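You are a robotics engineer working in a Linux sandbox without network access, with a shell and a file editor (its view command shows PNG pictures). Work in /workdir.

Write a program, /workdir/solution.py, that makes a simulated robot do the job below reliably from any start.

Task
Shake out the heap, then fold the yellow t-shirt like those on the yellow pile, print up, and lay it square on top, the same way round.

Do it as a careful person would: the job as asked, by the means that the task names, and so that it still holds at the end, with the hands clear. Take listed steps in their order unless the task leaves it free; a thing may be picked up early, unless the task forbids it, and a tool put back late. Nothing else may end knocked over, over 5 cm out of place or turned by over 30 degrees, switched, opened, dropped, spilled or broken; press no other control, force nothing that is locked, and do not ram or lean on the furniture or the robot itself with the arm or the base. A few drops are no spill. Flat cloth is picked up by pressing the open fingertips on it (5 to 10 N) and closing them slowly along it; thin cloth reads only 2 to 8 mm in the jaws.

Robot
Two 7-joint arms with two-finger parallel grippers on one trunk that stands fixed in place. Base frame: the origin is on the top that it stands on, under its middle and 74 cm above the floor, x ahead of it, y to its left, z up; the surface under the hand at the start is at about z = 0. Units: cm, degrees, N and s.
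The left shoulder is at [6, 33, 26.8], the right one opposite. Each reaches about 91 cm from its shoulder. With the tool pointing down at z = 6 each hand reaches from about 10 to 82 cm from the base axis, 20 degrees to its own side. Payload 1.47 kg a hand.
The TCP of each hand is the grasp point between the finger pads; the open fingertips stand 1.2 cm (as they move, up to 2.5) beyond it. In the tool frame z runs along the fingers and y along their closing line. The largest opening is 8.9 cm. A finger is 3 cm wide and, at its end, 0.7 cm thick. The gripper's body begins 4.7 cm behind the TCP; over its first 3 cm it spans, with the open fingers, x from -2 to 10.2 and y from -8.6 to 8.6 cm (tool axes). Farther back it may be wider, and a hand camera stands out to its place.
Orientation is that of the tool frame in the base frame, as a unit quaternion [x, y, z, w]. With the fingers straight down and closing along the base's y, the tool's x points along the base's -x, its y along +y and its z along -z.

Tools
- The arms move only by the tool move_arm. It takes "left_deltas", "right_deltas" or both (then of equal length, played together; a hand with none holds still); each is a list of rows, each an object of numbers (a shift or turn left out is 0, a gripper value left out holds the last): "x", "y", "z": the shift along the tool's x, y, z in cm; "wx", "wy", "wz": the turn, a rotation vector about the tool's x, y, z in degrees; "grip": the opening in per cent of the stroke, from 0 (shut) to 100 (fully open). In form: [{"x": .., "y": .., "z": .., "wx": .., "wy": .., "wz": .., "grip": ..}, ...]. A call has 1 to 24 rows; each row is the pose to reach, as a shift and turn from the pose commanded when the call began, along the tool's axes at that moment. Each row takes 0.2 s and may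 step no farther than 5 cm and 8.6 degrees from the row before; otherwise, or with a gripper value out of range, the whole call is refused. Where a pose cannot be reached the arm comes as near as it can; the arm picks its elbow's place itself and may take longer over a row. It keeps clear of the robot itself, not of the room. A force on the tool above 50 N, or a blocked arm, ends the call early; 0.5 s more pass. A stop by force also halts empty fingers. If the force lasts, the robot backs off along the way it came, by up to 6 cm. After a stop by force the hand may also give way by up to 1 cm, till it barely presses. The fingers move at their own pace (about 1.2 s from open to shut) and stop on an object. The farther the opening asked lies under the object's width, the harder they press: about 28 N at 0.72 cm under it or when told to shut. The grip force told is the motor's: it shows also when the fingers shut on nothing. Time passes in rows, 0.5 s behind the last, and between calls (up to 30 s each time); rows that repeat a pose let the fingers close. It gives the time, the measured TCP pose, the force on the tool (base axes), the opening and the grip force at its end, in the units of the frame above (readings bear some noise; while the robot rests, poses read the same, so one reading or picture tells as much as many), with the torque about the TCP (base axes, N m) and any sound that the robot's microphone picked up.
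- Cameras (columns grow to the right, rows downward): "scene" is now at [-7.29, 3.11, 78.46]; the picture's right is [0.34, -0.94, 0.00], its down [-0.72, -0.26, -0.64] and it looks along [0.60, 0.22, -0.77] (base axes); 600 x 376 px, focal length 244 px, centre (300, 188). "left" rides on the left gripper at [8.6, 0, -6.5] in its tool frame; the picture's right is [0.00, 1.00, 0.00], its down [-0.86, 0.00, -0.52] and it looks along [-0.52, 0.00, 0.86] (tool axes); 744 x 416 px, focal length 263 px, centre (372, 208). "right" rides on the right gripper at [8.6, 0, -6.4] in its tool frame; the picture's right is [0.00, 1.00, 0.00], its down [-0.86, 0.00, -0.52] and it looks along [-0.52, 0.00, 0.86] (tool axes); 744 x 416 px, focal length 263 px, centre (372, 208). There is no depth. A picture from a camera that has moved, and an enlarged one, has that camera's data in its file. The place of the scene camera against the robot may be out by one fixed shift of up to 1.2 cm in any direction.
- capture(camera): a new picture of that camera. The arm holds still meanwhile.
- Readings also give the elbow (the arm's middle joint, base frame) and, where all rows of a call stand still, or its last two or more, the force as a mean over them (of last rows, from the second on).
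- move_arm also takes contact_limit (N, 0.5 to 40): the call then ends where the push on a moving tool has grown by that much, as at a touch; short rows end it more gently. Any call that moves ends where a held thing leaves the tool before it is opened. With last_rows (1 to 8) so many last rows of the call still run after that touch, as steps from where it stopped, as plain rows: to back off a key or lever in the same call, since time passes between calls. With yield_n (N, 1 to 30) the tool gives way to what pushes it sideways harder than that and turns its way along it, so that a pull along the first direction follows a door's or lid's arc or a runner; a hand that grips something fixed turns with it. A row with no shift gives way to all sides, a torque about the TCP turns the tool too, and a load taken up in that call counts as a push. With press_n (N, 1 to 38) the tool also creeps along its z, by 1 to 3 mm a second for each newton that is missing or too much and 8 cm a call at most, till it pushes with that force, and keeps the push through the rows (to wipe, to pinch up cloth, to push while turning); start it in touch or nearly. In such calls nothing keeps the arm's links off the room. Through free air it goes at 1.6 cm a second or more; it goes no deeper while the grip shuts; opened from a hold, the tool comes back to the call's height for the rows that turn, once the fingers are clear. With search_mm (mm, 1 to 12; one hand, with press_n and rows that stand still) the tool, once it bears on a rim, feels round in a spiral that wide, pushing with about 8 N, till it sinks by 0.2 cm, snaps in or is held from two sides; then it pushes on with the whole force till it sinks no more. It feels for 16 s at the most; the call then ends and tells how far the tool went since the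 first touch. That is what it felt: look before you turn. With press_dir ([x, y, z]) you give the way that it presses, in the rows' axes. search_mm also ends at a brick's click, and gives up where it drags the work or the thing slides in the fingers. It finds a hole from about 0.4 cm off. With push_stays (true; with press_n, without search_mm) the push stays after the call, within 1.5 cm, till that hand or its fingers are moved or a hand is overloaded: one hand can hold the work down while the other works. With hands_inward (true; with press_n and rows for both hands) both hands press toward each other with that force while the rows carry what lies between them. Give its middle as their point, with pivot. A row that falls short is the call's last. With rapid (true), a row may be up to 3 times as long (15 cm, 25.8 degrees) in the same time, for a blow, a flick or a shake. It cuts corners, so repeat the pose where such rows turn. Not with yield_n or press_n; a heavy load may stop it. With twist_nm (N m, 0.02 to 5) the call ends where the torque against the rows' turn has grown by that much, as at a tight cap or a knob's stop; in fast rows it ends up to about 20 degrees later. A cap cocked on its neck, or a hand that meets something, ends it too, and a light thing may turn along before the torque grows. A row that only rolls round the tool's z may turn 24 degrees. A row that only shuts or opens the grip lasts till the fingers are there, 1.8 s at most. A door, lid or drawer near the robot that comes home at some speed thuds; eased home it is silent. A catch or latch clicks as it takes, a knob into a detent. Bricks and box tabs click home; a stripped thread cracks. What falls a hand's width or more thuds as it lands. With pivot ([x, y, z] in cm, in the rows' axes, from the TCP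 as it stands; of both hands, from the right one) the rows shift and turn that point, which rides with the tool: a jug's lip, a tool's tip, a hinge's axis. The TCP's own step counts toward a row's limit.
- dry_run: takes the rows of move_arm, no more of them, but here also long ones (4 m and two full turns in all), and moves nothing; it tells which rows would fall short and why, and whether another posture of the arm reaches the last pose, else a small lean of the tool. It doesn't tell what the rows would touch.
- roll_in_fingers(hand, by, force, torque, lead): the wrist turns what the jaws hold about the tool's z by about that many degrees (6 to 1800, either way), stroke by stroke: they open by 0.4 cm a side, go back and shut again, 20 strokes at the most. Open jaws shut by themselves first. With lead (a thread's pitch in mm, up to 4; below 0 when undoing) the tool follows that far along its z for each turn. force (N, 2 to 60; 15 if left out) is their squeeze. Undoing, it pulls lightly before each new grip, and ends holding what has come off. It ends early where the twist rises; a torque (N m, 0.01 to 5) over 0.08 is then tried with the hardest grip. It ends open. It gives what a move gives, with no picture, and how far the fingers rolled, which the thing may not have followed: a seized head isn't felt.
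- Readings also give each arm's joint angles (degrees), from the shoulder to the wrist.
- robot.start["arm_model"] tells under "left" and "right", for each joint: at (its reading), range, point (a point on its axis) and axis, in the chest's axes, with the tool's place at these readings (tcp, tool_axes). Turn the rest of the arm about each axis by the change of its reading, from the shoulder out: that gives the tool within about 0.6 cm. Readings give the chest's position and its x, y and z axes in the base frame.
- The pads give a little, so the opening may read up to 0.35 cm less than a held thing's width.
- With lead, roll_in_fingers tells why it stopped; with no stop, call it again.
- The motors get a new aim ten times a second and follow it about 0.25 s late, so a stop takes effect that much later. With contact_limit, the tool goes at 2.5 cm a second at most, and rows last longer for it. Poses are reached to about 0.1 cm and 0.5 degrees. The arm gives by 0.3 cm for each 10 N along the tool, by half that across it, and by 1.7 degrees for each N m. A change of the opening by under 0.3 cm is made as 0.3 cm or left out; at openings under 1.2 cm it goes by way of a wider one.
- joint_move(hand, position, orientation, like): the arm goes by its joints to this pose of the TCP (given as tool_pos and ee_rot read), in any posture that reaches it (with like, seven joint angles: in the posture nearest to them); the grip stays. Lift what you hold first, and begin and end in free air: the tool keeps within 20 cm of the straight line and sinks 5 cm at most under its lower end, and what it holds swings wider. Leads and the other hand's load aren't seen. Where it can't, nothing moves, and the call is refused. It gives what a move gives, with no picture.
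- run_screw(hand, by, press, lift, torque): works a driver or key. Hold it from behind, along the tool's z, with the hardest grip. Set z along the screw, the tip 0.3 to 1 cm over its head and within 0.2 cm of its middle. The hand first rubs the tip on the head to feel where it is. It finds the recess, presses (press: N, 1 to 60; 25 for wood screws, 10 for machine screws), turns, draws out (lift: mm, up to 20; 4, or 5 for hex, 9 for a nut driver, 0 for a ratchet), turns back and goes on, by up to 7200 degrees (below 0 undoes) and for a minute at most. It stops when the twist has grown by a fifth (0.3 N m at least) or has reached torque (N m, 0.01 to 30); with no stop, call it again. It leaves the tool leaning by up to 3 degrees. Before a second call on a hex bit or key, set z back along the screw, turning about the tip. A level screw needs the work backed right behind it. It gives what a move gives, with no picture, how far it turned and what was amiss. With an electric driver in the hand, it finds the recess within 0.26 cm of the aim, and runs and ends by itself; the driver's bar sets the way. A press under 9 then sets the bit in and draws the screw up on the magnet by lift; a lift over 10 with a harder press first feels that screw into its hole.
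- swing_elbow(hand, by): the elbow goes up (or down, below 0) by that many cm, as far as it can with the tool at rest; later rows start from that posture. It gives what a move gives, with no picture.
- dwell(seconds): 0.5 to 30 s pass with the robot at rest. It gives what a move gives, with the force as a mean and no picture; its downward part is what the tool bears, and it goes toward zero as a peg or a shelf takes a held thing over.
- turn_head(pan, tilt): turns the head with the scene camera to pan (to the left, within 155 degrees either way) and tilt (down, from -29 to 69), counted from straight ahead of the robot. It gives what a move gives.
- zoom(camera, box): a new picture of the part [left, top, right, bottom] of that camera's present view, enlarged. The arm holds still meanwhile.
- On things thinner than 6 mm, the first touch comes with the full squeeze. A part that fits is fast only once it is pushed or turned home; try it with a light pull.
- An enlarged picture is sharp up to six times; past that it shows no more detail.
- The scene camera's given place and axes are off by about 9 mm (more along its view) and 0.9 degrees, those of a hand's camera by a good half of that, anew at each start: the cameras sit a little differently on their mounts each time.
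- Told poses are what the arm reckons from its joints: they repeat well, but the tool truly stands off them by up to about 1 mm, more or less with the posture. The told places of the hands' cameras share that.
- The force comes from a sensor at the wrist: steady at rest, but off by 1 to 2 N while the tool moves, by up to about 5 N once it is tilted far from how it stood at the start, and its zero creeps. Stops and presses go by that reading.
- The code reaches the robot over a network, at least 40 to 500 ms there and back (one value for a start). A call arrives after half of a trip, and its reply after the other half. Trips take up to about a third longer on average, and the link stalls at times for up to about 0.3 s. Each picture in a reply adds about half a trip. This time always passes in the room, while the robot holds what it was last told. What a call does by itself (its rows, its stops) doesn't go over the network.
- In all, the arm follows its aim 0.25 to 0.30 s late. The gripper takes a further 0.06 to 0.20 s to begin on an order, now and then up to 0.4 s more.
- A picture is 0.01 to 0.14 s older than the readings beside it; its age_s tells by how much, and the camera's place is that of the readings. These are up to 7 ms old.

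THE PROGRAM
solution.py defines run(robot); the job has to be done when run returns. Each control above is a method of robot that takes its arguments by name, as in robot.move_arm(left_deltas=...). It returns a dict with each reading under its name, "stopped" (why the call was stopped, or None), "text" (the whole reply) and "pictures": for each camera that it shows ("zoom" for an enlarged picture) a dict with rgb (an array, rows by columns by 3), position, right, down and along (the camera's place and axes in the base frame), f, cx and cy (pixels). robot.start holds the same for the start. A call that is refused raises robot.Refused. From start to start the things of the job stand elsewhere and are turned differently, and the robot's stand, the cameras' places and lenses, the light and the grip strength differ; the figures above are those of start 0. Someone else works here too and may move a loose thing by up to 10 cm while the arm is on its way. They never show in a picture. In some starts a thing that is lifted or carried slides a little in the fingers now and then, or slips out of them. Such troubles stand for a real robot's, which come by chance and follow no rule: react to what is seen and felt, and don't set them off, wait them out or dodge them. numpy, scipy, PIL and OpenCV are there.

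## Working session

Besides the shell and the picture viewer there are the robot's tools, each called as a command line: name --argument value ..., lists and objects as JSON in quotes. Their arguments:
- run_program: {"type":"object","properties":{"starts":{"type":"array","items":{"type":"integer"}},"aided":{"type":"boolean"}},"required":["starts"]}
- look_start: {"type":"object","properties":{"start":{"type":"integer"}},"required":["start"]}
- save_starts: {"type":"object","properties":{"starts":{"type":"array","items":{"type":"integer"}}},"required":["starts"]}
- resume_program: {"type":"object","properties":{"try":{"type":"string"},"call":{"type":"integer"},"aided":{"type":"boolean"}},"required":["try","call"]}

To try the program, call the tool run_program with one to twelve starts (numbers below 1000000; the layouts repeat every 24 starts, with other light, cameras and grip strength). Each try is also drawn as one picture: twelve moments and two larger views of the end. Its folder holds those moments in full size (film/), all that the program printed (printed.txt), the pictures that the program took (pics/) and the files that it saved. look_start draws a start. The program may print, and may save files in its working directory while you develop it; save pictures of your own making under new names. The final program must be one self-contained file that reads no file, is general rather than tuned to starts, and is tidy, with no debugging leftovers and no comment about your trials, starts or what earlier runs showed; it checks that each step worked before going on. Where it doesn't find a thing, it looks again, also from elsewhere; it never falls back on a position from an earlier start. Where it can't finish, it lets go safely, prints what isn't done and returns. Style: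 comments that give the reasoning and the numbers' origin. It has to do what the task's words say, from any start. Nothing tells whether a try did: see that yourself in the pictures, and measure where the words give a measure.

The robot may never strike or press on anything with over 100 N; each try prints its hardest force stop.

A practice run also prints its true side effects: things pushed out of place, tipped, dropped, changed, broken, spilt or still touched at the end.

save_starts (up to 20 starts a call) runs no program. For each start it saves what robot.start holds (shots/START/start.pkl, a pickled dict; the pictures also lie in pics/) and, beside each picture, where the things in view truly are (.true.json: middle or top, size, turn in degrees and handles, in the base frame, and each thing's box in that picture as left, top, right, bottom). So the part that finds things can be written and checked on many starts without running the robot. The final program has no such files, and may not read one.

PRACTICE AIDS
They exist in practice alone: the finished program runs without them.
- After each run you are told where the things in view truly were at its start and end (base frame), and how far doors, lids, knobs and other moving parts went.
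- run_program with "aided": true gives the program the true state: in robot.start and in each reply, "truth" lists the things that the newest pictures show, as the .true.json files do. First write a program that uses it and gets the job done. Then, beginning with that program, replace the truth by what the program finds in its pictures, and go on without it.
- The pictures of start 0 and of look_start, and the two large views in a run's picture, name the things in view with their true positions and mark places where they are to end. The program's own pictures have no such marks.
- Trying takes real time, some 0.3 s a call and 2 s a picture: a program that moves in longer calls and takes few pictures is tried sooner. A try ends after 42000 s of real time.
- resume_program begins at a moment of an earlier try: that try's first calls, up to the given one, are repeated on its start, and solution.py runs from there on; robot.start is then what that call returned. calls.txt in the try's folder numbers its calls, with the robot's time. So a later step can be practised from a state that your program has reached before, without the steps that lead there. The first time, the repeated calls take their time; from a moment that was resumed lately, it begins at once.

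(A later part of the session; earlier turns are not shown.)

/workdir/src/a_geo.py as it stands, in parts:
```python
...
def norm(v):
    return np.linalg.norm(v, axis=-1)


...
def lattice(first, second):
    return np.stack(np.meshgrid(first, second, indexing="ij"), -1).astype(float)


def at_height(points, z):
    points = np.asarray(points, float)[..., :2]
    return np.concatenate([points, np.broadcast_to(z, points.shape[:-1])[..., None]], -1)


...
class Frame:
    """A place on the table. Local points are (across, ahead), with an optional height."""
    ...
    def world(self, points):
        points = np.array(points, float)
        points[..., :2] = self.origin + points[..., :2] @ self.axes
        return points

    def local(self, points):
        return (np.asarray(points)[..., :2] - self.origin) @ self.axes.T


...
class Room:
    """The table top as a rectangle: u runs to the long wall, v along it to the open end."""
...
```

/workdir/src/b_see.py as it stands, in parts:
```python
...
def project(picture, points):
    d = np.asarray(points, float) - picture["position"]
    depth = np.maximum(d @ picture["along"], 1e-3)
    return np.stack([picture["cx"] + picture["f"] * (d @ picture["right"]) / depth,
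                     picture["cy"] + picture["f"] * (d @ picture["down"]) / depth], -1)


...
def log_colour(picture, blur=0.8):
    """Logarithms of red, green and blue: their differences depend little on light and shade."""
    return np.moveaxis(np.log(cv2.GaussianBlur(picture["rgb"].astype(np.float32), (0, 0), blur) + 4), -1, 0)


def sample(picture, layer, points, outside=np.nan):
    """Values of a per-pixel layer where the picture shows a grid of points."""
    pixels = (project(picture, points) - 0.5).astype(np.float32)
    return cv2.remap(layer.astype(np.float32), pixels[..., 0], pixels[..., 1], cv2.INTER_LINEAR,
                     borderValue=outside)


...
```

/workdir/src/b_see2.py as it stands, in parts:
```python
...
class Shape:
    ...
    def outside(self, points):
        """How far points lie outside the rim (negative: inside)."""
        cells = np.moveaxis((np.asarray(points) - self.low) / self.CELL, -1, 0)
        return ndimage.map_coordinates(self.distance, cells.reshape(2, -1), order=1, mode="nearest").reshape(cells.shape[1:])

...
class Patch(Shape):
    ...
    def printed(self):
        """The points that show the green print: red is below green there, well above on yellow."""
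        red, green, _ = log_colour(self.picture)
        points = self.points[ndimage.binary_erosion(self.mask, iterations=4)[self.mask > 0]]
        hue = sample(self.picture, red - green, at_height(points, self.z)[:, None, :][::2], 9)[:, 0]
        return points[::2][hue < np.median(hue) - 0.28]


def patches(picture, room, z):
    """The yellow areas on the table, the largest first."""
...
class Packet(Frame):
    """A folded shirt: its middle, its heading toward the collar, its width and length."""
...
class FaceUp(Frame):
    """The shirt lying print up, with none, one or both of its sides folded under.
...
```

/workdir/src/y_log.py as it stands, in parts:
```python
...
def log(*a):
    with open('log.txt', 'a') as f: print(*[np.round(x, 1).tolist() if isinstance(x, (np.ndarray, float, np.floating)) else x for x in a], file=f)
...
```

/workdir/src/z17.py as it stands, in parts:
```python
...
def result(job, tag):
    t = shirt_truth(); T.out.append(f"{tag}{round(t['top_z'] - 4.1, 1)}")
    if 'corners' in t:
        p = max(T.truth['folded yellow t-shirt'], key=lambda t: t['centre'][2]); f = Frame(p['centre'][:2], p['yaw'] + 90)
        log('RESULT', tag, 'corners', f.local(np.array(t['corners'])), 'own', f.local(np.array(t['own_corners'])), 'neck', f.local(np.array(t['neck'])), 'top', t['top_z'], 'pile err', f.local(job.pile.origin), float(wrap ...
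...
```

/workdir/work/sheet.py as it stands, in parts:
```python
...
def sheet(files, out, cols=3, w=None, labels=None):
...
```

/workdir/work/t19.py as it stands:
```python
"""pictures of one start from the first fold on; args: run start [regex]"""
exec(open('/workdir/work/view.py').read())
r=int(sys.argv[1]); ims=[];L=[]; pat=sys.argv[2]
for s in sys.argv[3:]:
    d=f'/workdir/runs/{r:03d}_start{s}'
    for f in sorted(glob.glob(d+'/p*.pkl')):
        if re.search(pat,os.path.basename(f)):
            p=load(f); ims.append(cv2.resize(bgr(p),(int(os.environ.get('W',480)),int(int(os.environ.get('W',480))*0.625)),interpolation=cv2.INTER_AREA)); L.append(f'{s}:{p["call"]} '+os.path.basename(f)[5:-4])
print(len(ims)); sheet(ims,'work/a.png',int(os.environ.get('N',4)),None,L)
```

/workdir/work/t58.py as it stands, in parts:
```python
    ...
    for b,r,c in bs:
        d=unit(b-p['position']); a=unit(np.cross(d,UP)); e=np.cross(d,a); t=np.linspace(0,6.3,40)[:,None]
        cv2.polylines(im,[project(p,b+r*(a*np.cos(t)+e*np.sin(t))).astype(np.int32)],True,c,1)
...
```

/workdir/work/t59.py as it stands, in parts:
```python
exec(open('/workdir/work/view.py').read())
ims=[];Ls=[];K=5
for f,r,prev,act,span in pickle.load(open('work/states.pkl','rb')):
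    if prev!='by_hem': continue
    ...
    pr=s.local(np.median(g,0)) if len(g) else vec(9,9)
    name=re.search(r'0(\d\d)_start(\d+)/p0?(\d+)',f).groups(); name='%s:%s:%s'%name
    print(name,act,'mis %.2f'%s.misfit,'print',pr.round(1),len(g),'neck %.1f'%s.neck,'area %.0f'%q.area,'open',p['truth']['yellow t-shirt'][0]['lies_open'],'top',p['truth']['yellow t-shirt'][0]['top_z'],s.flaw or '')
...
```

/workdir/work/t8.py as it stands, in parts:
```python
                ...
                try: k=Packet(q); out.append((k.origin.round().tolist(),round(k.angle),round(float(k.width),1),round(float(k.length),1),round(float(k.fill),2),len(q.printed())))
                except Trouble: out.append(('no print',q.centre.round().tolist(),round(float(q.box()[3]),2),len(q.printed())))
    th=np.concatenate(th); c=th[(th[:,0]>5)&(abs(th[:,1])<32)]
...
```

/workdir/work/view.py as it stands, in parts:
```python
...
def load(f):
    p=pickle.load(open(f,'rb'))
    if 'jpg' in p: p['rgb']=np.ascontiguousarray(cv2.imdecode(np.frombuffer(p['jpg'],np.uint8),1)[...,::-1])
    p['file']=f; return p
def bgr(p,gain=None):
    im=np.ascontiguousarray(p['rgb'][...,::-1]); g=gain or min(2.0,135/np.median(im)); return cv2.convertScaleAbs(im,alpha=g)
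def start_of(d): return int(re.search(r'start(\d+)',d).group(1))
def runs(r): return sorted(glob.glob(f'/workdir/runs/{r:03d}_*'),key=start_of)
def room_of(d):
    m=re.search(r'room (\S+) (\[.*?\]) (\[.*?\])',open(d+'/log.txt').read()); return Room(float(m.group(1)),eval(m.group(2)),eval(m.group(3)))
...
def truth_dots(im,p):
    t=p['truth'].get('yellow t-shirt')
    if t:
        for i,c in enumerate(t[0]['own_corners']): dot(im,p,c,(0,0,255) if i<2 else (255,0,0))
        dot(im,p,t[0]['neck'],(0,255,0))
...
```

View /workdir/work/a.png

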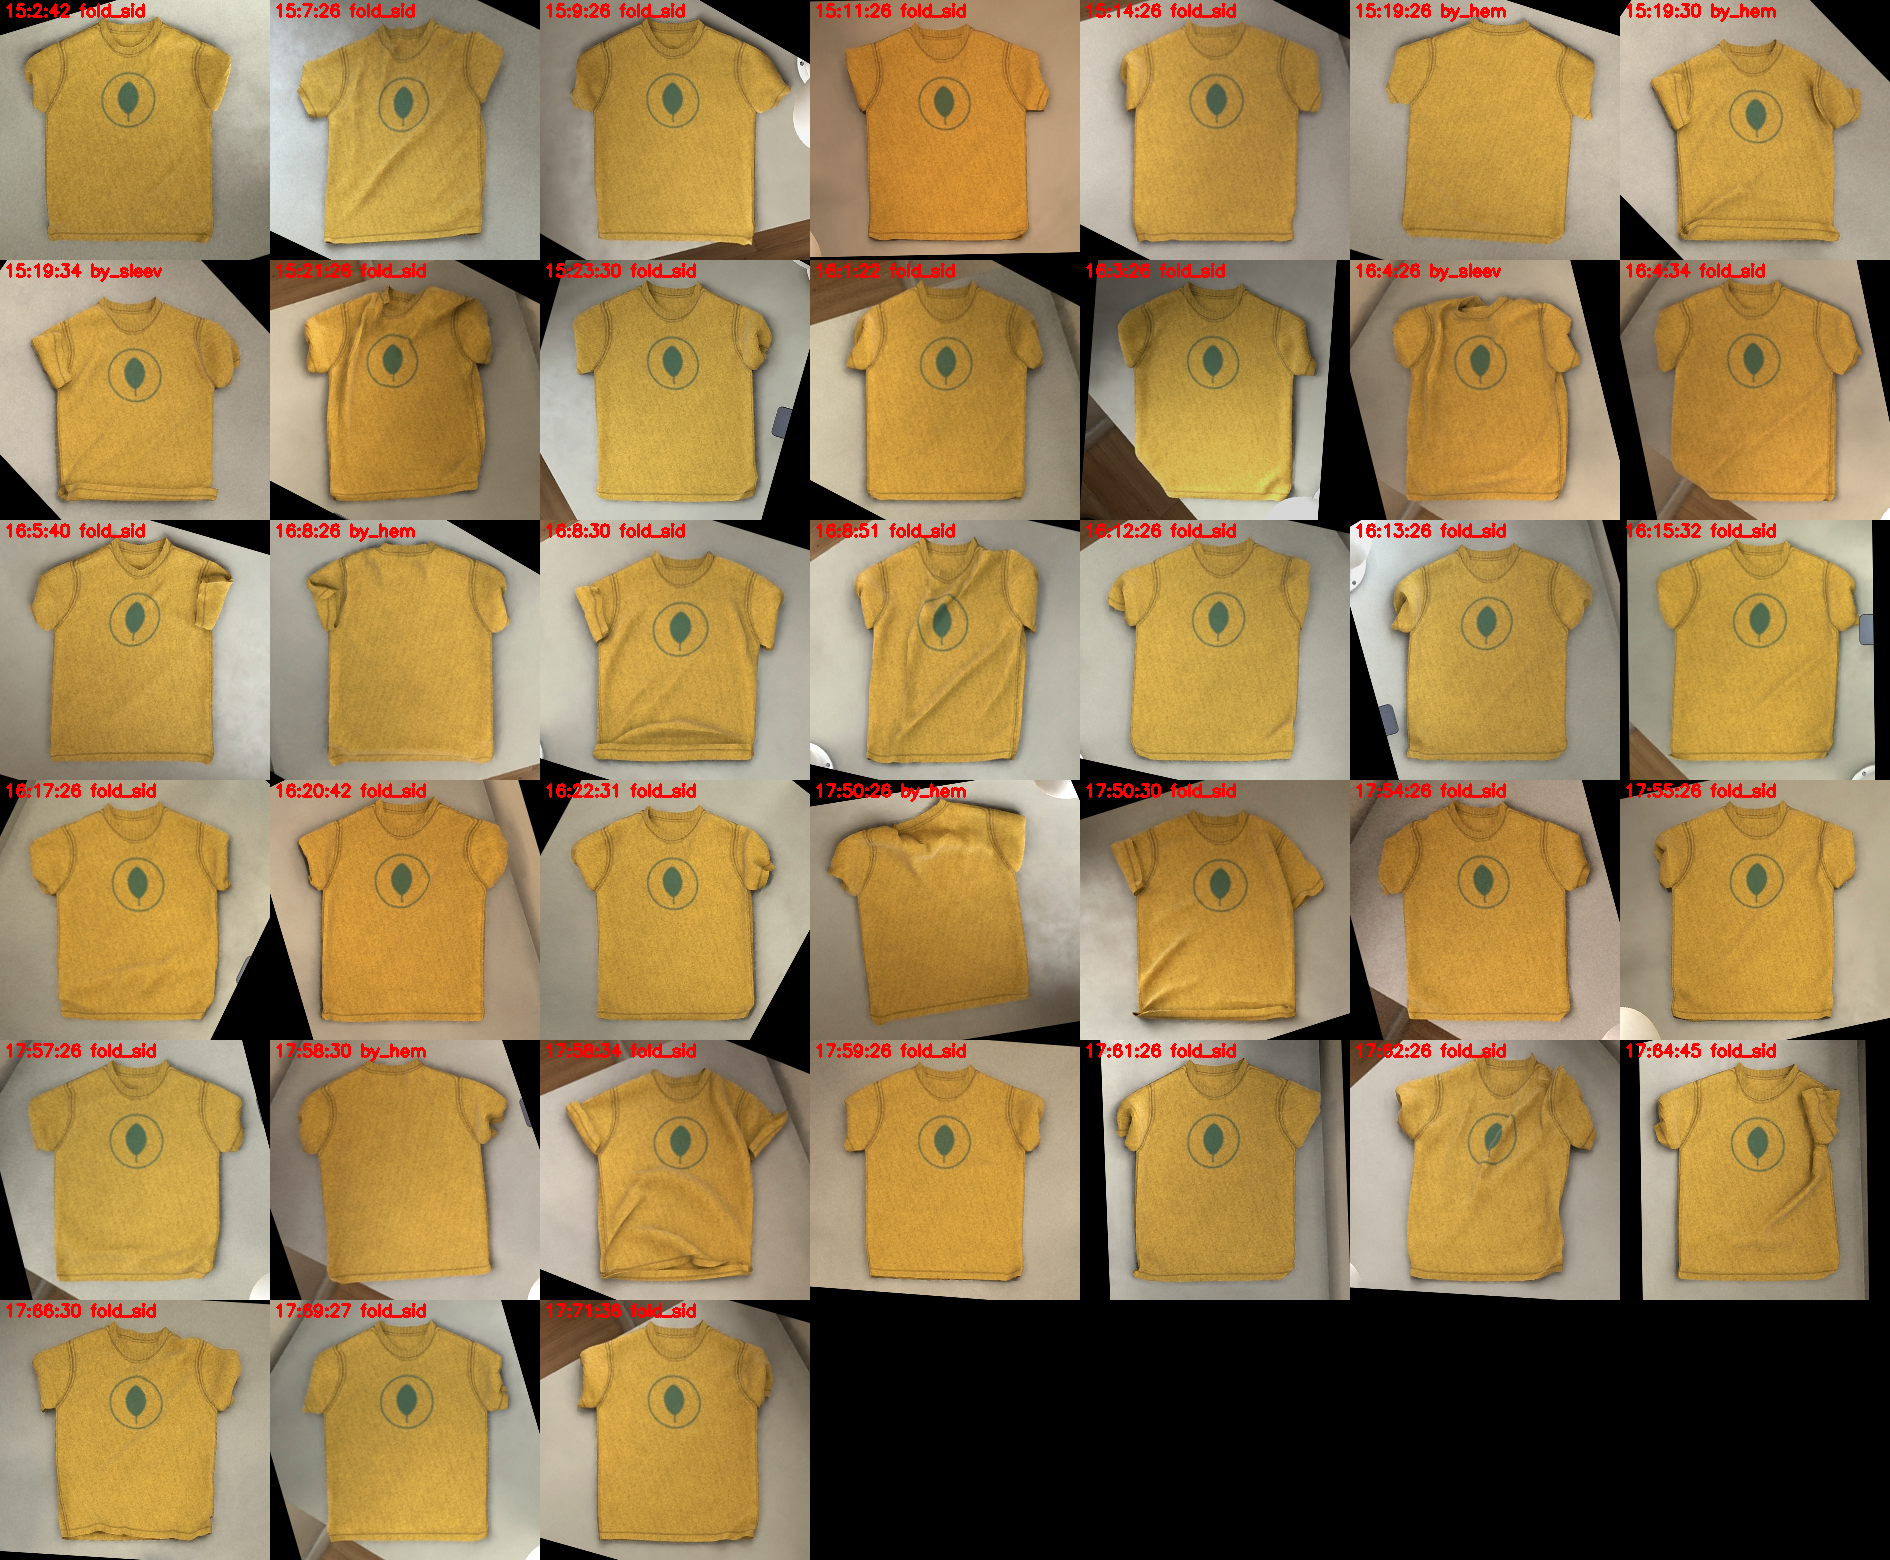

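```bash
cd /workdir; cat > work/t60.py <<'E'
exec(open('/workdir/work/view.py').read())
def ripple(patch,frame):
    grid=lattice(np.arange(-13,13.1,0.25),np.arange(3,39,0.25)); x,y=abs(grid[...,0]),grid[...,1]
    red,green,_=log_colour(patch.picture,1.0)
    pts=at_height(frame.world(grid),patch.z)
    shade=sample(patch.picture,red,pts,0)
    c=frame.local(np.median(patch.printed(),0))
    plain=((norm(grid-c)>6.8)&((x>7.5)|(y<33))&((x<10.5)|(y<23))&(patch.outside(pts[...,:2])<-2)).astype(np.float32)
    def mean(s): return cv2.GaussianBlur(shade*plain,(0,0),s)/np.maximum(cv2.GaussianBlur(plain,(0,0),s),1e-3)
    d=abs(mean(2)-mean(7))[plain>0]
    return np.percentile(d,[95,99])
R=[]
for f,r,prev,act,span in pickle.load(open('work/states.pkl','rb')):
    if prev!='by_hem': continue
    p=load(f); q=[q for q in patches(p,Room(*r),0.5) if not q.cut][0]; s=FaceUp(q); g=q.printed()
    if len(g)<20: continue
    name=re.search(r'0(\d\d)_start(\d+)/p0?(\d+)',f).groups(); name='%s:%s:%s'%name
    R.append((ripple(q,s).round(3).tolist()[::-1],name,round(s.neck,1),s.local(np.median(g,0)).round(1).tolist()))
for r in sorted(R): print(r)
E
python3 work/t60.py
```

```text
([0.019, 0.014], '17:59:26', np.float64(43.2), [-0.2, 28.0])
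([0.019, 0.015], '15:23:30', np.float64(43.8), [-0.5, 27.7])
([0.019, 0.015], '16:20:42', np.float64(44.5), [-0.8, 28.2])
([0.021, 0.016], '15:9:26', np.float64(44.4), [-0.6, 28.5])
([0.022, 0.016], '15:14:26', np.float64(43.7), [0.3, 28.3])
([0.022, 0.016], '16:22:31', np.float64(42.9), [-0.5, 27.8])
([0.022, 0.017], '17:69:27', np.float64(43.8), [0.4, 28.2])
([0.023, 0.016], '15:11:26', np.float64(43.3), [-0.3, 27.9])
([0.023, 0.017], '17:54:26', np.float64(43.8), [-0.5, 28.1])
([0.024, 0.019], '16:13:26', np.float64(43.1), [0.2, 27.8])
([0.025, 0.018], '15:2:42', np.float64(44.6), [-1.5, 28.7])
([0.025, 0.018], '16:1:22', np.float64(43.9), [0.1, 27.8])
([0.025, 0.018], '17:61:26', np.float64(44.3), [-0.5, 28.2])
([0.025, 0.018], '17:71:36', np.float64(43.8), [-0.3, 28.0])
([0.026, 0.017], '16:12:26', np.float64(44.3), [0.8, 28.6])
([0.026, 0.019], '16:5:40', np.float64(44.4), [-0.1, 28.5])
([0.026, 0.019], '17:55:26', np.float64(43.6), [0.3, 28.2])
([0.028, 0.022], '16:4:34', np.float64(44.2), [-0.3, 28.4])
([0.029, 0.02], '16:15:32', np.float64(44.0), [0.8, 28.5])
([0.033, 0.018], '17:66:30', np.float64(43.7), [0.1, 27.7])
([0.034, 0.021], '17:57:26', np.float64(43.8), [0.2, 28.3])
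([0.04, 0.025], '16:17:26', np.float64(43.6), [0.6, 27.6])
([0.045, 0.027], '15:19:34', np.float64(40.6), [-0.2, 25.4])
([0.045, 0.03], '15:19:30', np.float64(39.9), [0.1, 25.3])
([0.056, 0.02], '16:3:26', np.float64(43.6), [-0.4, 28.0])
([0.056, 0.038], '17:62:26', np.float64(45.5), [1.5, 28.9])
([0.077, 0.042], '16:4:26', np.float64(40.8), [-1.1, 28.1])
([0.078, 0.048], '15:7:26', np.float64(44.0), [-0.4, 27.5])
([0.079, 0.056], '16:8:30', np.float64(41.5), [0.8, 26.6])
([0.08, 0.056], '16:8:51', np.float64(44.5), [-0.6, 27.9])
([0.096, 0.054], '17:58:34', np.float64(42.2), [0.9, 27.8])
([0.102, 0.042], '15:21:26', np.float64(42.6), [-2.6, 28.3])
([0.104, 0.058], '17:50:30', np.float64(41.9), [0.9, 27.4])
([0.14, 0.056], '17:64:45', np.float64(43.4), [0.5, 27.6])
```

```bash
cd /workdir; W=372 N=5 python3 work/t19.py 017 'packet-meas-look_right' 50 55 57 58 59 61 64 66 69 71; grep -B7 -A3 'TROUBLE' runs/017_start61/log.txt | cut -c1-200 | head -30
```

```text
18
>> carry
   need -0.2
>> joint_plan
<< joint_plan 4.5 1 cpu 0.2
[141 t=247.1 r=5844] join {'like': [48, 14, 0, 118, 17, 49, 44]} R 0 [37.0, 7.4, 12.8, -6.9, -8.8, 9.2] w 2.63 F [0.5, -0.3, 0.8] el 0 c 7.8 j [46, 14, 3, 118, 16, 49, 44] 
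[142] pic 44 right TRUE [[34.0, 23.8, 1.0], [39.8, 23.3, 0.8], [40.8, 17.8, 2.7], [38.9, 17.5, 2.1]] [38.6, 24.8, 0.2] 0.26 4.3
   realign [36.9, 7.4] [-0.8, -2.0] 0.8
<< TROUBLE carry the cloth is not where it was seen
>> recover
[143 t=249.2 r=5853] move  R 7 [36.9, 7.3, 21.8, -7.2, -8.6, 9.3] w 4.03 F [-0.5, -0.3, 0.0] el 0 c 7.5 j [45, 7, 3, 111, 14, 62, 48] 
[144 t=251.6 r=5861] move {'rapid': True} R 5 [29.2, -32.9, 32.1, 0.0, -0.5, -0.2] w 4.03 F [-0.3, -0.2, 0.5] el 9 c 7.5 j [25, -51, -15, 140, -12, 91, 16] 
```

View /workdir/work/a.png

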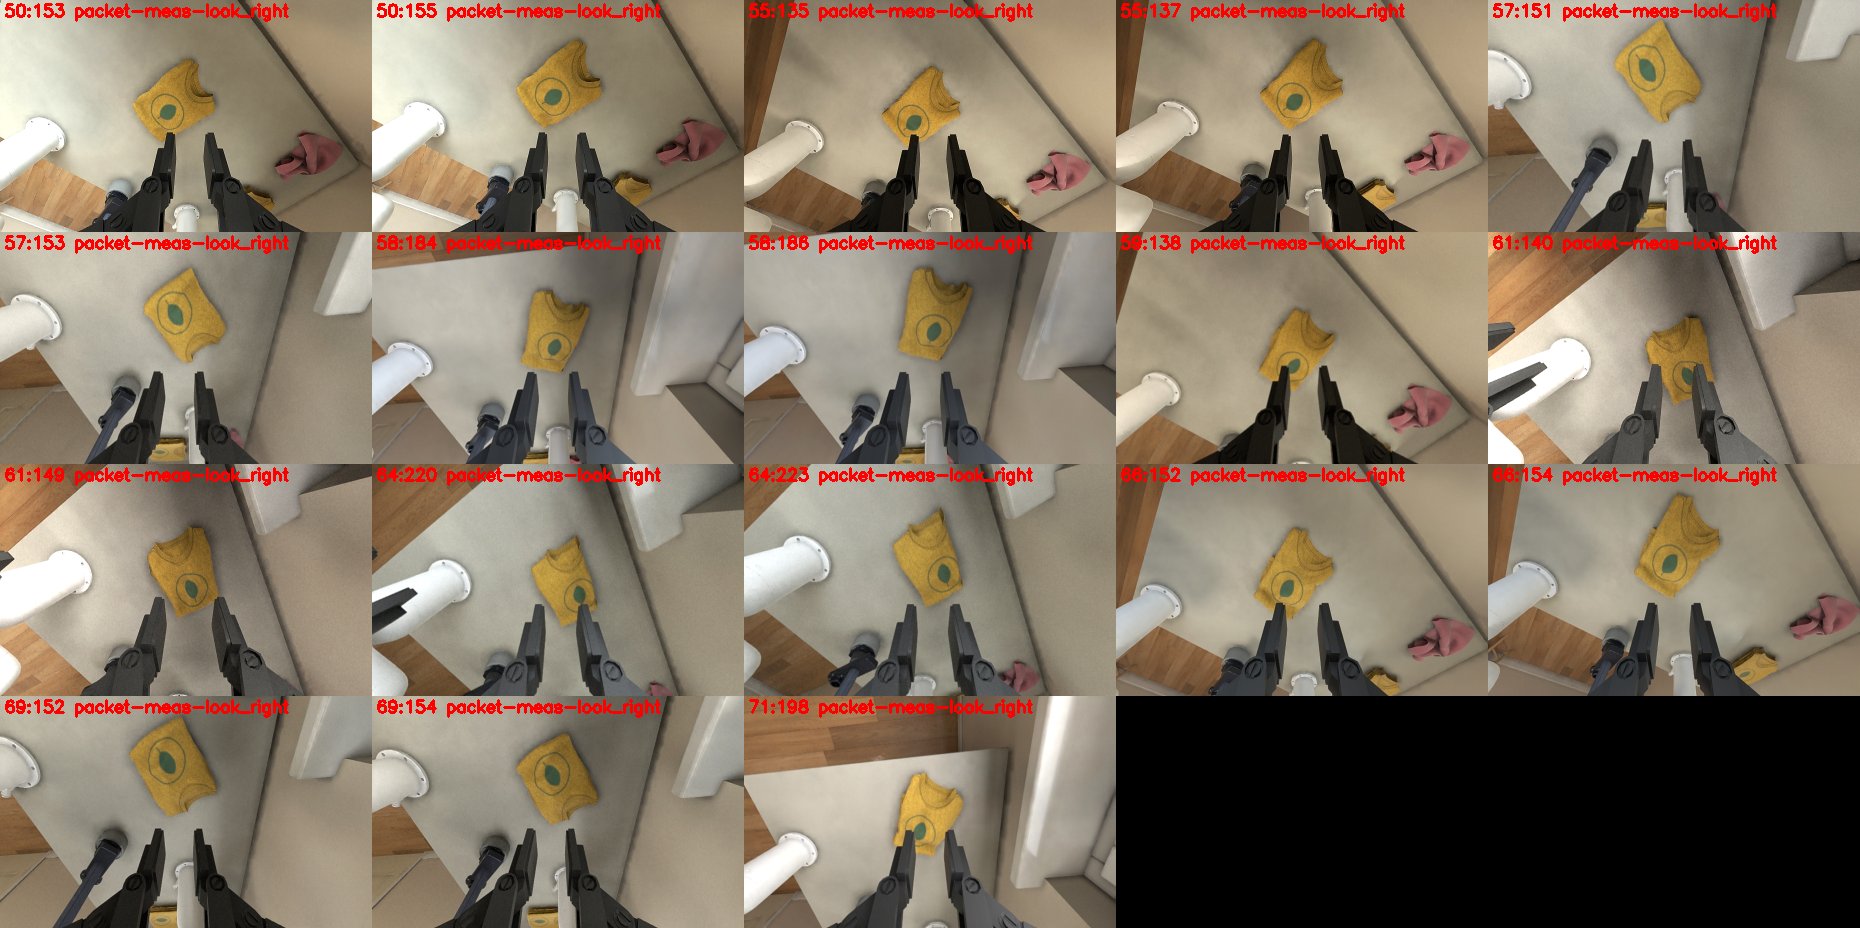

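```bash
cd /workdir; for s in 54 57 69 50 55 66; do grep -A9 '>> fold_across' runs/017_start$s/log.txt | grep realign | tr '\n' ' '; echo; done; ls runs/016_start0/*.pkl runs/016_start1/*.pkl | sed 's/.*\/p[0-9]*_//' | sort | uniq -c; grep -c RESULT runs/016_start*/log.txt; grep -h RESULT runs/016_start1/log.txt | cut -c1-250
```

```text
   realign [30.0, 5.4] [-0.5, -0.2] 1.0    realign [41.0, 2.1] [-0.2, 1.5] 1.0 

   realign [30.5, 5.6] [0.5, -0.5] 1.0    realign [41.5, 1.5] [0.0, 0.8] 1.0 
   realign [39.5, 10.9] [-1.0, 0.5] 1.0 
   realign [36.0, 13.3] [-0.5, -0.8] 1.0 
   realign [36.6, 7.4] [-2.0, -1.5] 0.9    realign [36.9, -1.7] [-2.0, 1.2] 0.9 
     10 -look_scene.pkl
     10 -look_zoom.pkl
      2 -meas-look_right.pkl
     13 after-meas-look_right.pkl
      1 by_hem-take_left.pkl
      1 by_hem-take_right.pkl
      1 by_sleeves-take_left.pkl
      1 by_sleeves-take_right.pkl
      2 end-look_right.pkl
      2 fail_scene.pkl
      2 fold_across-fold-take_left.pkl
      2 fold_across-fold-take_right.pkl
      2 fold_across-meas-look_right.pkl
      4 fold_side-fold-take_left.pkl
      4 fold_side-fold-take_right.pkl
      9 gripped_right.pkl
      8 lifted_right.pkl
      8 lifted_scene.pkl
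      8 lifted_zoom.pkl
      7 move_packet_right.pkl
      8 over_right.pkl
      8 over_scene.pkl
      8 over_zoom.pkl
      2 respread-fold-take_left.pkl
      2 respread-fold-take_right.pkl
      2 respread-meas-look_right.pkl
      1 shake_out-look_left.pkl
      1 shake_out-look_right.pkl
      1 shake_out-take_left.pkl
      1 shake_out-take_right.pkl
      4 shake_out-trai-look_scene.pkl
      4 shake_out-trai-look_zoom.pkl
      2 shake_out-trai-take_left.pkl
      2 shake_out-trai-take_right.pkl
      2 survey-meas-look_right.pkl
      2 survey_left.pkl
      2 survey_right.pkl
      6 survey_scene.pkl
runs/016_start0/log.txt:1
runs/016_start1/log.txt:1
runs/016_start12/log.txt:1
runs/016_start13/log.txt:1
runs/016_start15/log.txt:1
runs/016_start17/log.txt:1
runs/016_start20/log.txt:1
runs/016_start22/log.txt:0
runs/016_start3/log.txt:1
runs/016_start4/log.txt:1
runs/016_start5/log.txt:1
runs/016_start8/log.txt:0
RESULT corners [[-7.0, -8.7], [6.6, -11.7], [10.7, 7.3], [-9.5, 8.2]] own [[-3.1, 9.0], [2.0, 7.6], [4.0, 2.5], [2.8, 5.2]] neck [1.7, 8.8] top 8.4 pile err [0.7, -1.2] 0.5
```

```bash
cd /workdir; K=9 N=6 python3 work/t44.py 017 'flaw_on_pile-look_right' 50 55 59 61 64 66 57 58 69 71
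```

```text
20
```

View /workdir/work/a.png

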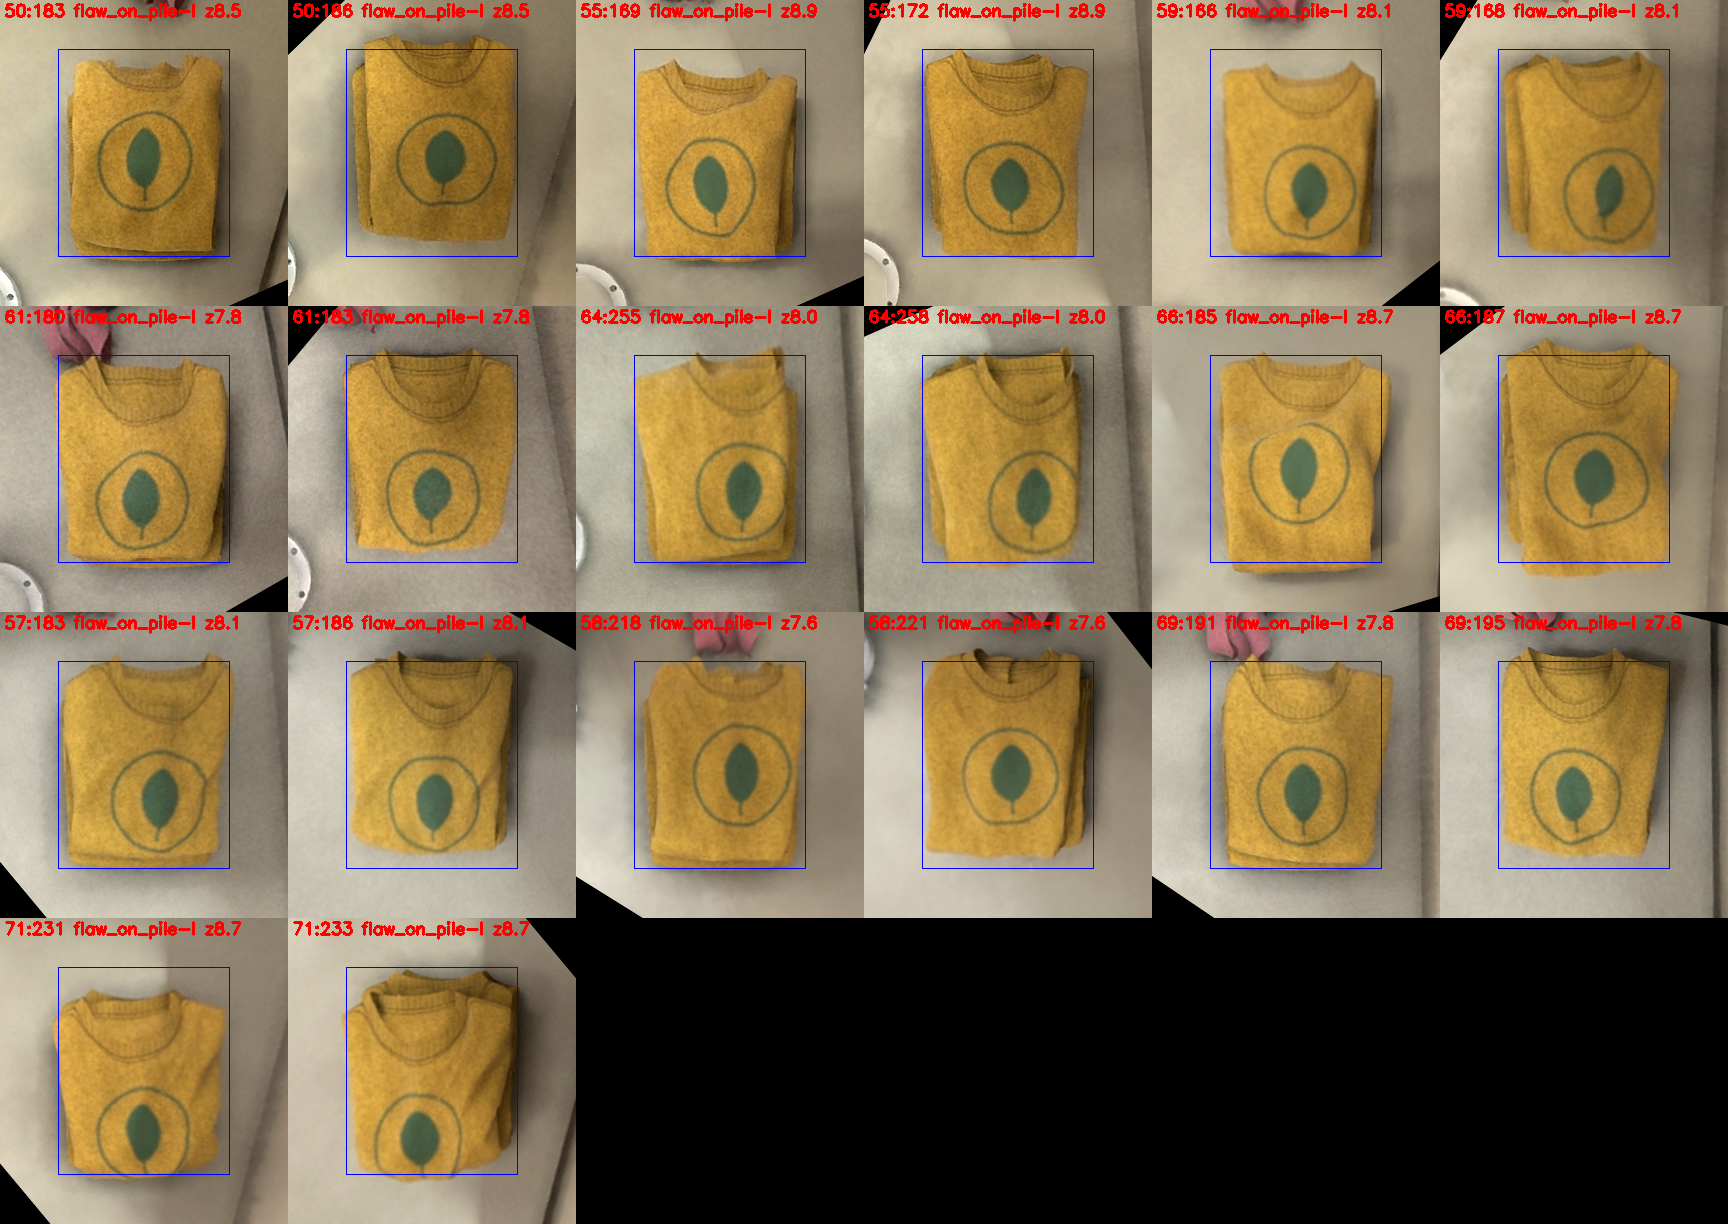

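```bash
cd /workdir; cat > work/t61.py <<'E'
exec(open('/workdir/work/view.py').read())
def ripple(patch,frame,grid,plain):
    shade=sample(patch.picture,log_colour(patch.picture,1.0)[0],at_height(frame.world(grid),patch.z),0)
    plain=plain.astype(np.float32)
    def mean(s): return cv2.GaussianBlur(shade*plain,(0,0),s)/np.maximum(cv2.GaussianBlur(plain,(0,0),s),1e-3)
    return np.percentile(abs(mean(2)-mean(7))[plain>0],95)
def near(p,room,z,c): return min(patches(p,room,z),key=lambda q:norm(q.centre-c)-q.area/30)
for d in runs(17):
    fs=sorted(glob.glob(d+'/p*flaw_on_pile*'))[:2]
    if not fs: continue
    room=room_of(d); ps=[load(f) for f in fs]; pile=max(ps[0]['truth']['folded yellow t-shirt'],key=lambda t:t['centre'][2]); c=np.array(pile['centre'][:2])
    bs=[f for f in sorted(glob.glob(d+'/p*measure_pile*')) if f<fs[0]]
    bs=[load(f) for f in bs]
    bare=[Packet(near(min(bs,key=lambda b:norm(b['position']-p['position'])),room,4.1,c)) for p in ps]
    grid=lattice(np.arange(-16,16.1,0.25),np.arange(-18,18.1,0.25))
    qs=[near(p,room,6.0,c) for p in ps]
    hull=np.all([q.outside(b.world(grid))<0 for q,b in zip(qs,bare)],0); pts=grid[hull]
    prs=np.array([b.local(np.median(q.printed(),0)) for q,b in zip(qs,bare)])
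    cams=np.array([b.local(p['position']) for p,b in zip(ps,bare)])
    t=ps[0]['truth']['yellow t-shirt'][0]; f=Frame(c,pile['yaw']+90); tc=f.local(np.array(t['corners']+[t['neck']]))
    rp=[ripple(q,b,grid,(norm(grid-pr)>6.6)&(q.outside(b.world(grid))<-1.5)&(abs(grid[...,0])<6)&(grid[...,1]>-8.5)&((grid[...,1]<pr[1]+7)|(abs(grid[...,0]-pr[0])>5.5))&(grid[...,1]<8)) for q,b,pr in zip(qs,bare,prs)]
    print(start_of(d),'hull',pts.min(0),pts.max(0),'fill %.2f'%(len(pts)/16/np.prod(np.ptp(pts,axis=0))),'true',tc.min(0).round(1),tc.max(0).round(1),'neck',tc[-1].round(1),'print',prs.mean(0).round(1),(prs[0]-prs[1]).round(1),[len(q.printed()) for q in qs],np.round(rp,3),'cam',cams.round().tolist(),'bare',[(round(b.width,1),round(b.length,1)) for b in bare].__repr__().replace('np.float64',''))
E
python3 work/t61.py
```

```text
50 hull [ -8.25 -10.5 ] [ 9. 12.] fill 0.91 true [ -7.6 -10.2] [ 9.3 12.1] neck [ 1.1 11.8] print [ 0.8 -0.3] [-0.9  1.9] [128, 138] [0.05  0.047] cam [[6.0, -13.0], [-10.0, 10.0]] bare [((17.8), (21.1)), ((17.5), (21.6))]
55 hull [ -8.75 -11.5 ] [ 8.75 10.75] fill 0.87 true [ -9.1 -11.7] [9.1 9.7] neck [-0.3  9.6] print [-0.4 -3.4] [-1.1  1.3] [122, 127] [0.058 0.035] cam [[6.0, -13.0], [-13.0, 6.0]] bare [((17.7), (20.9)), ((17.3), (21.2))]
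57 hull [ -8.75 -10.5 ] [ 9.25 11.75] fill 0.89 true [-8.9 -9.2] [ 9.  10.9] neck [ 1.7 10.9] print [ 1.  -3.8] [1.2 1.6] [132, 129] [0.041 0.029] cam [[-12.0, -8.0], [7.0, 12.0]] bare [((17.6), (21.6)), ((18.5), (21.8))]
58 hull [ -8.75 -10.75] [ 9.   12.25] fill 0.88 true [-8.  -9.4] [ 8.2 11.5] neck [ 0.3 10.8] print [ 1.2 -0.9] [1.  1.2] [126, 139] [0.038 0.038] cam [[-9.0, -11.0], [12.0, 8.0]] bare [((17.7), (21.8)), ((18.8), (21.8))]
59 hull [ -8.   -10.75] [ 8.75 10.5 ] fill 0.89 true [ -7.8 -11.3] [9.  9.6] neck [1.3 9.4] print [ 2.  -4.1] [-1.2  1.5] [119, 81] [0.017 0.031] cam [[9.0, -11.0], [-12.0, 7.0]] bare [((17.8), (20.9)), ((17.2), (21.3))]
61 hull [ -9.25 -10.75] [ 9.25 11.5 ] fill 0.90 true [ -8.8 -10.2] [ 8.3 10.7] neck [-0.4 10.7] print [-0.2 -3.8] [-0.7  1.2] [136, 123] [0.029 0.038] cam [[7.0, -12.0], [-11.0, 9.0]] bare [((18.0), (21.3)), ((17.7), (21.9))]
64 hull [ -9.5 -11. ] [ 8.25 11.75] fill 0.89 true [ -9.6 -11.1] [ 6.7 12.4] neck [ 2.8 11.2] print [ 2.7 -3.8] [-0.5  1.5] [129, 124] [0.033 0.037] cam [[0.0, -14.0], [-6.0, 13.0]] bare [((18.0), (21.8)), ((18.1), (22.4))]
66 hull [ -8.5 -11.5] [10.5 12.5] fill 0.87 true [ -8.5 -11.8] [ 9.3 11.6] neck [ 1.3 11.6] print [ 0.8 -1.4] [-0.7  2.5] [141, 143] [0.054 0.047] cam [[4.0, -13.0], [-9.0, 11.0]] bare [((18.1), (21.7)), ((18.0), (22.2))]
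69 hull [ -8.25 -10.75] [10. 12.] fill 0.88 true [ -8.3 -10.4] [10.  11.7] neck [-0.7 11.7] print [-0.2 -3.1] [0.7 2.1] [136, 125] [0.04  0.045] cam [[-9.0, -11.0], [4.0, 13.0]] bare [((17.3), (21.3)), ((17.8), (21.5))]
71 hull [ -9.75 -11.25] [9.  9.5] fill 0.86 true [-10.2 -10.4] [8.7 8. ] neck [-2.1  8. ] print [-0.9 -7.1] [1.7 1.7] [118, 132] [0.037 0.134] cam [[-11.0, -9.0], [11.0, 9.0]] bare [((17.3), (21.3)), ((18.4), (21.3))]
```

```bash
cd /workdir; cat > work/t62.py <<'E'
exec(open('/workdir/work/view.py').read())
def ripple(patch,frame,grid,plain):
    shade=sample(patch.picture,log_colour(patch.picture,1.0)[0],at_height(frame.world(grid),patch.z),0)
    plain=plain.astype(np.float32)
    def mean(s): return cv2.GaussianBlur(shade*plain,(0,0),s)/np.maximum(cv2.GaussianBlur(plain,(0,0),s),1e-3)
    return np.percentile(abs(mean(2)-mean(7))[plain>0],95)
def near(p,room,z,c): return min(patches(p,room,z),key=lambda q:norm(q.centre-c)-q.area/30)
R=[];K=6
for d in runs(16)+runs(17):
  room=room_of(d)
  for f in sorted(glob.glob(d+'/p*.pkl')):
    if not re.search('end-look_right|after-meas-look_right|again-look_right|packet-meas',f): continue
    p=load(f); t=p['truth'].get('yellow t-shirt')
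    if not t: continue
    t=t[0]; onp=t['centre'][2]>4.5 and 'after' not in f; z=6 if onp else 2
    q=near(p,room,z,np.array(t['centre'][:2]))
    if project(p,at_height(q.outline,z))[:,1].max()>p['cy']+0.1*p['f']: continue
    try: b=Packet(q)
    except Trouble: R.append((9,None,f,'no print',t['top_z']-4.1*onp,Frame(q.centre,0),p,z)); continue
    grid=lattice(np.arange(-16,16.1,0.25),np.arange(-18,18.1,0.25)); pr=b.local(np.median(q.printed(),0))
    rp=ripple(q,b,grid,(norm(grid-pr)>6.6)&(q.outside(b.world(grid))<-1.5)&(abs(grid[...,0])<6)&(grid[...,1]>-8.5)&((grid[...,1]<pr[1]+7)|(abs(grid[...,0]-pr[0])>5.5))&(grid[...,1]<8))
    R.append((rp,b,f,f'{rp:.3f} f{b.fill:.2f} {b.width:.0f}x{b.length:.0f}',t['top_z']-4.1*onp,b,p,z))
ims=[];Ls=[]
for rp,_,f,txt,top,fr,p,z in sorted(R,key=lambda r:r[0]):
    g=at_height(fr.world(lattice(np.arange(15,-15,-1/K),np.arange(-14,14,1/K))[...,::-1]),z)
    im=np.dstack([sample(p,bgr(p)[...,k],g,0) for k in range(3)]); im=np.clip(im*215/max(np.percentile(im[...,2],97),1),0,255).astype(np.uint8)
    cv2.putText(im,txt,(1,11),0,0.42,(0,0,0),1); cv2.putText(im,re.search(r'(\d\d)_start(\d+)',f).group(0).replace('_start',':')+f' z{top:.1f}'+' P'*(z>3),(1,im.shape[0]-3),0,0.42,(0,0,200),1)
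    ims.append(im); Ls.append('')
print(len(ims)); sheet(ims,'work/a.png',11,None,Ls)
E
python3 work/t62.py
```

```text
38
```

View /workdir/work/a.png

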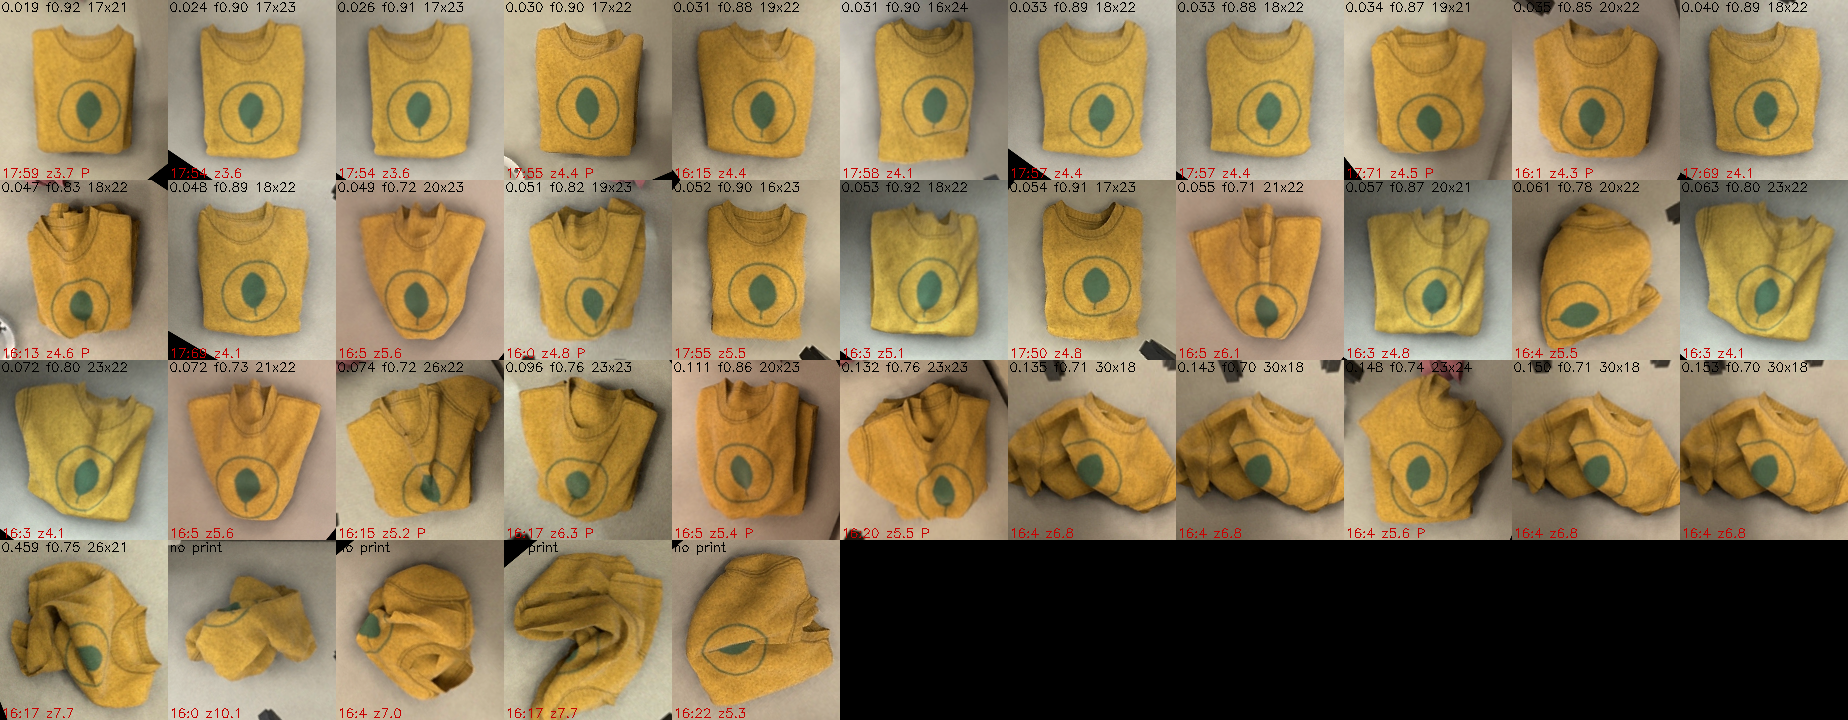

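```bash
cd /workdir; grep -E 'by_sleeves span|by_diagonal span' work/t55.txt | awk '{print $1,$4,$7,$8}' | sort | uniq -c; grep -E 'by_sleeves span' work/t55.txt | grep -v -- '-> by_hem'; python3 - <<'E'
import re,glob
for d in sorted(glob.glob('/workdir/runs/01[67]_start*')):
    t=0;out=[]
    for l in open(d+'/log.txt'):
        m=re.match(r'\[\d+ t=([\d.]+)',l)
        if m: t=float(m.group(1))
        m=re.match(r'>> (shake_out|by_\w+|fold_side|fold_across|carry|smooth|fetch)',l)
        if m: out.append(f'{m.group(1).replace("by_","").replace("fold_","")[:5]}@{t:.0f}')
    print(d[-11:],*out)
E
```

```text
      1 15 by_diagonal -> by_sleeves
      9 15 by_sleeves -> by_hem
      2 15 by_sleeves -> fold_side
      1 15 by_sleeves -> shake_out
      2 16 by_diagonal -> by_sleeves
     12 16 by_sleeves -> by_hem
      1 16 by_sleeves -> fold_side
      1 16 by_sleeves -> shake_out
      2 17 by_diagonal -> by_sleeves
     12 17 by_sleeves -> by_hem
      5 17 by_sleeves -> shake_out
15 0 22 by_sleeves span 39 -> fold_side area 1414 mis 0.95 neck err 4 grip err [3, 3] open 0.93
15 2 22 by_sleeves span 26 -> shake_out area 1115 mis 3.31 neck err 18 grip err [8, 37] open 0.7
15 19 38 by_sleeves span 39 -> fold_side area 1384 mis 0.99 neck err 2 grip err [2, 3] open 0.92
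16 0 22 by_sleeves span 36 -> fold_side area 1338 mis 1.15 neck err 4 grip err None open 0.88
16 5 22 by_sleeves span 26 -> shake_out area 662 mis 3.68 neck err 8 grip err [8, 11] open 0.43
17 62 43 by_sleeves span 40 -> shake_out area 878 mis 1.54 neck err 43 grip err None open 0.55
17 62 53 by_sleeves span 38 -> shake_out area 891 mis 1.52 neck err 43 grip err None open 0.56
17 62 63 by_sleeves span 37 -> shake_out area 594 mis 2.75 neck err 26 grip err None open 0.38
17 64 22 by_sleeves span 23 -> shake_out area 978 mis 2.71 neck err 29 grip err None open 0.62
17 71 22 by_sleeves span 26 -> shake_out area 657 mis 2.53 neck err 7 grip err [8, 4] open 0.44
/016_start0 shake@25 sleev@114 side@142 side@162 acros@187
/016_start1 shake@29 hem@132 side@159 side@182 acros@211
016_start12 shake@29 sleev@116 hem@148 side@172 side@199 acros@224
016_start13 shake@25 sleev@118 hem@166 side@207 side@227 acros@255
016_start15 shake@31 shake@113 sleev@173 hem@207 side@249 side@282 acros@309
016_start17 shake@23 sleev@107 hem@142 side@169 side@188 acros@211
016_start20 shake@24 shake@111 shake@166 sleev@256 hem@290 side@320 side@345 acros@369
016_start22 shake@26 diago@115 sleev@151 hem@182 side@214 side@233 acros@259
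/016_start3 shake@34 sleev@134 hem@189 side@237 side@269 acros@298
/016_start4 shake@26 sleev@116 hem@153 sleev@179 hem@222 side@250 side@267 acros@301
/016_start5 shake@23 sleev@102 shake@130 diago@186 sleev@214 hem@246 side@273 side@291 acros@315
/016_start8 shake@28 sleev@103 hem@145 hem@176 side@205 shake@225 sleev@305 hem@346 side@372 side@399 acros@424
017_start50 shake@20 sleev@119 hem@149 hem@182 side@211 side@230 acros@261 carry@297 smoot@329 smoot@347 fetch@384 shake@413
017_start54 shake@32 sleev@119 hem@164 side@192 side@220 acros@257 carry@294 shake@330 sleev@413
017_start55 shake@19 sleev@105 hem@136 side@170 side@188 acros@213 carry@247 smoot@282 smoot@300 fetch@335 shake@360 sleev@441
017_start57 shake@26 sleev@111 hem@150 side@176 side@193 acros@224 carry@261 smoot@292 smoot@309 fetch@345 shake@372 sleev@452
017_start58 shake@26 diago@105 sleev@159 hem@196 hem@224 side@257 side@278 acros@309 carry@353 smoot@393 smoot@412 fetch@451
017_start59 shake@22 sleev@110 hem@145 side@173 side@195 acros@223 carry@272 smoot@303 smoot@319 fetch@352 shake@376
017_start61 shake@19 sleev@97 hem@130 side@161 side@182 acros@205 carry@245 carry@256 smoot@286 smoot@303 fetch@338 shake@361 sleev@459
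017_start62 shake@25 sleev@106 hem@132 side@155 shake@173 sleev@243 shake@268 sleev@317 shake@346 sleev@394 shake@420
017_start64 shake@23 sleev@109 shake@150 shake@233 sleev@290 hem@321 side@355 side@372 acros@401 carry@446 smoot@482 smoot@502
017_start66 shake@19 diago@92 sleev@130 hem@158 side@195 side@215 acros@240 carry@275 smoot@309 smoot@328 fetch@359 shake@383 sleev@458
017_start69 shake@27 sleev@108 hem@141 side@174 side@202 acros@242 carry@279 smoot@311 smoot@342 fetch@379 shake@409
017_start71 shake@33 sleev@110 shake@142 sleev@194 hem@236 side@277 side@298 acros@328 carry@364 smoot@396 smoot@414 fetch@444
```

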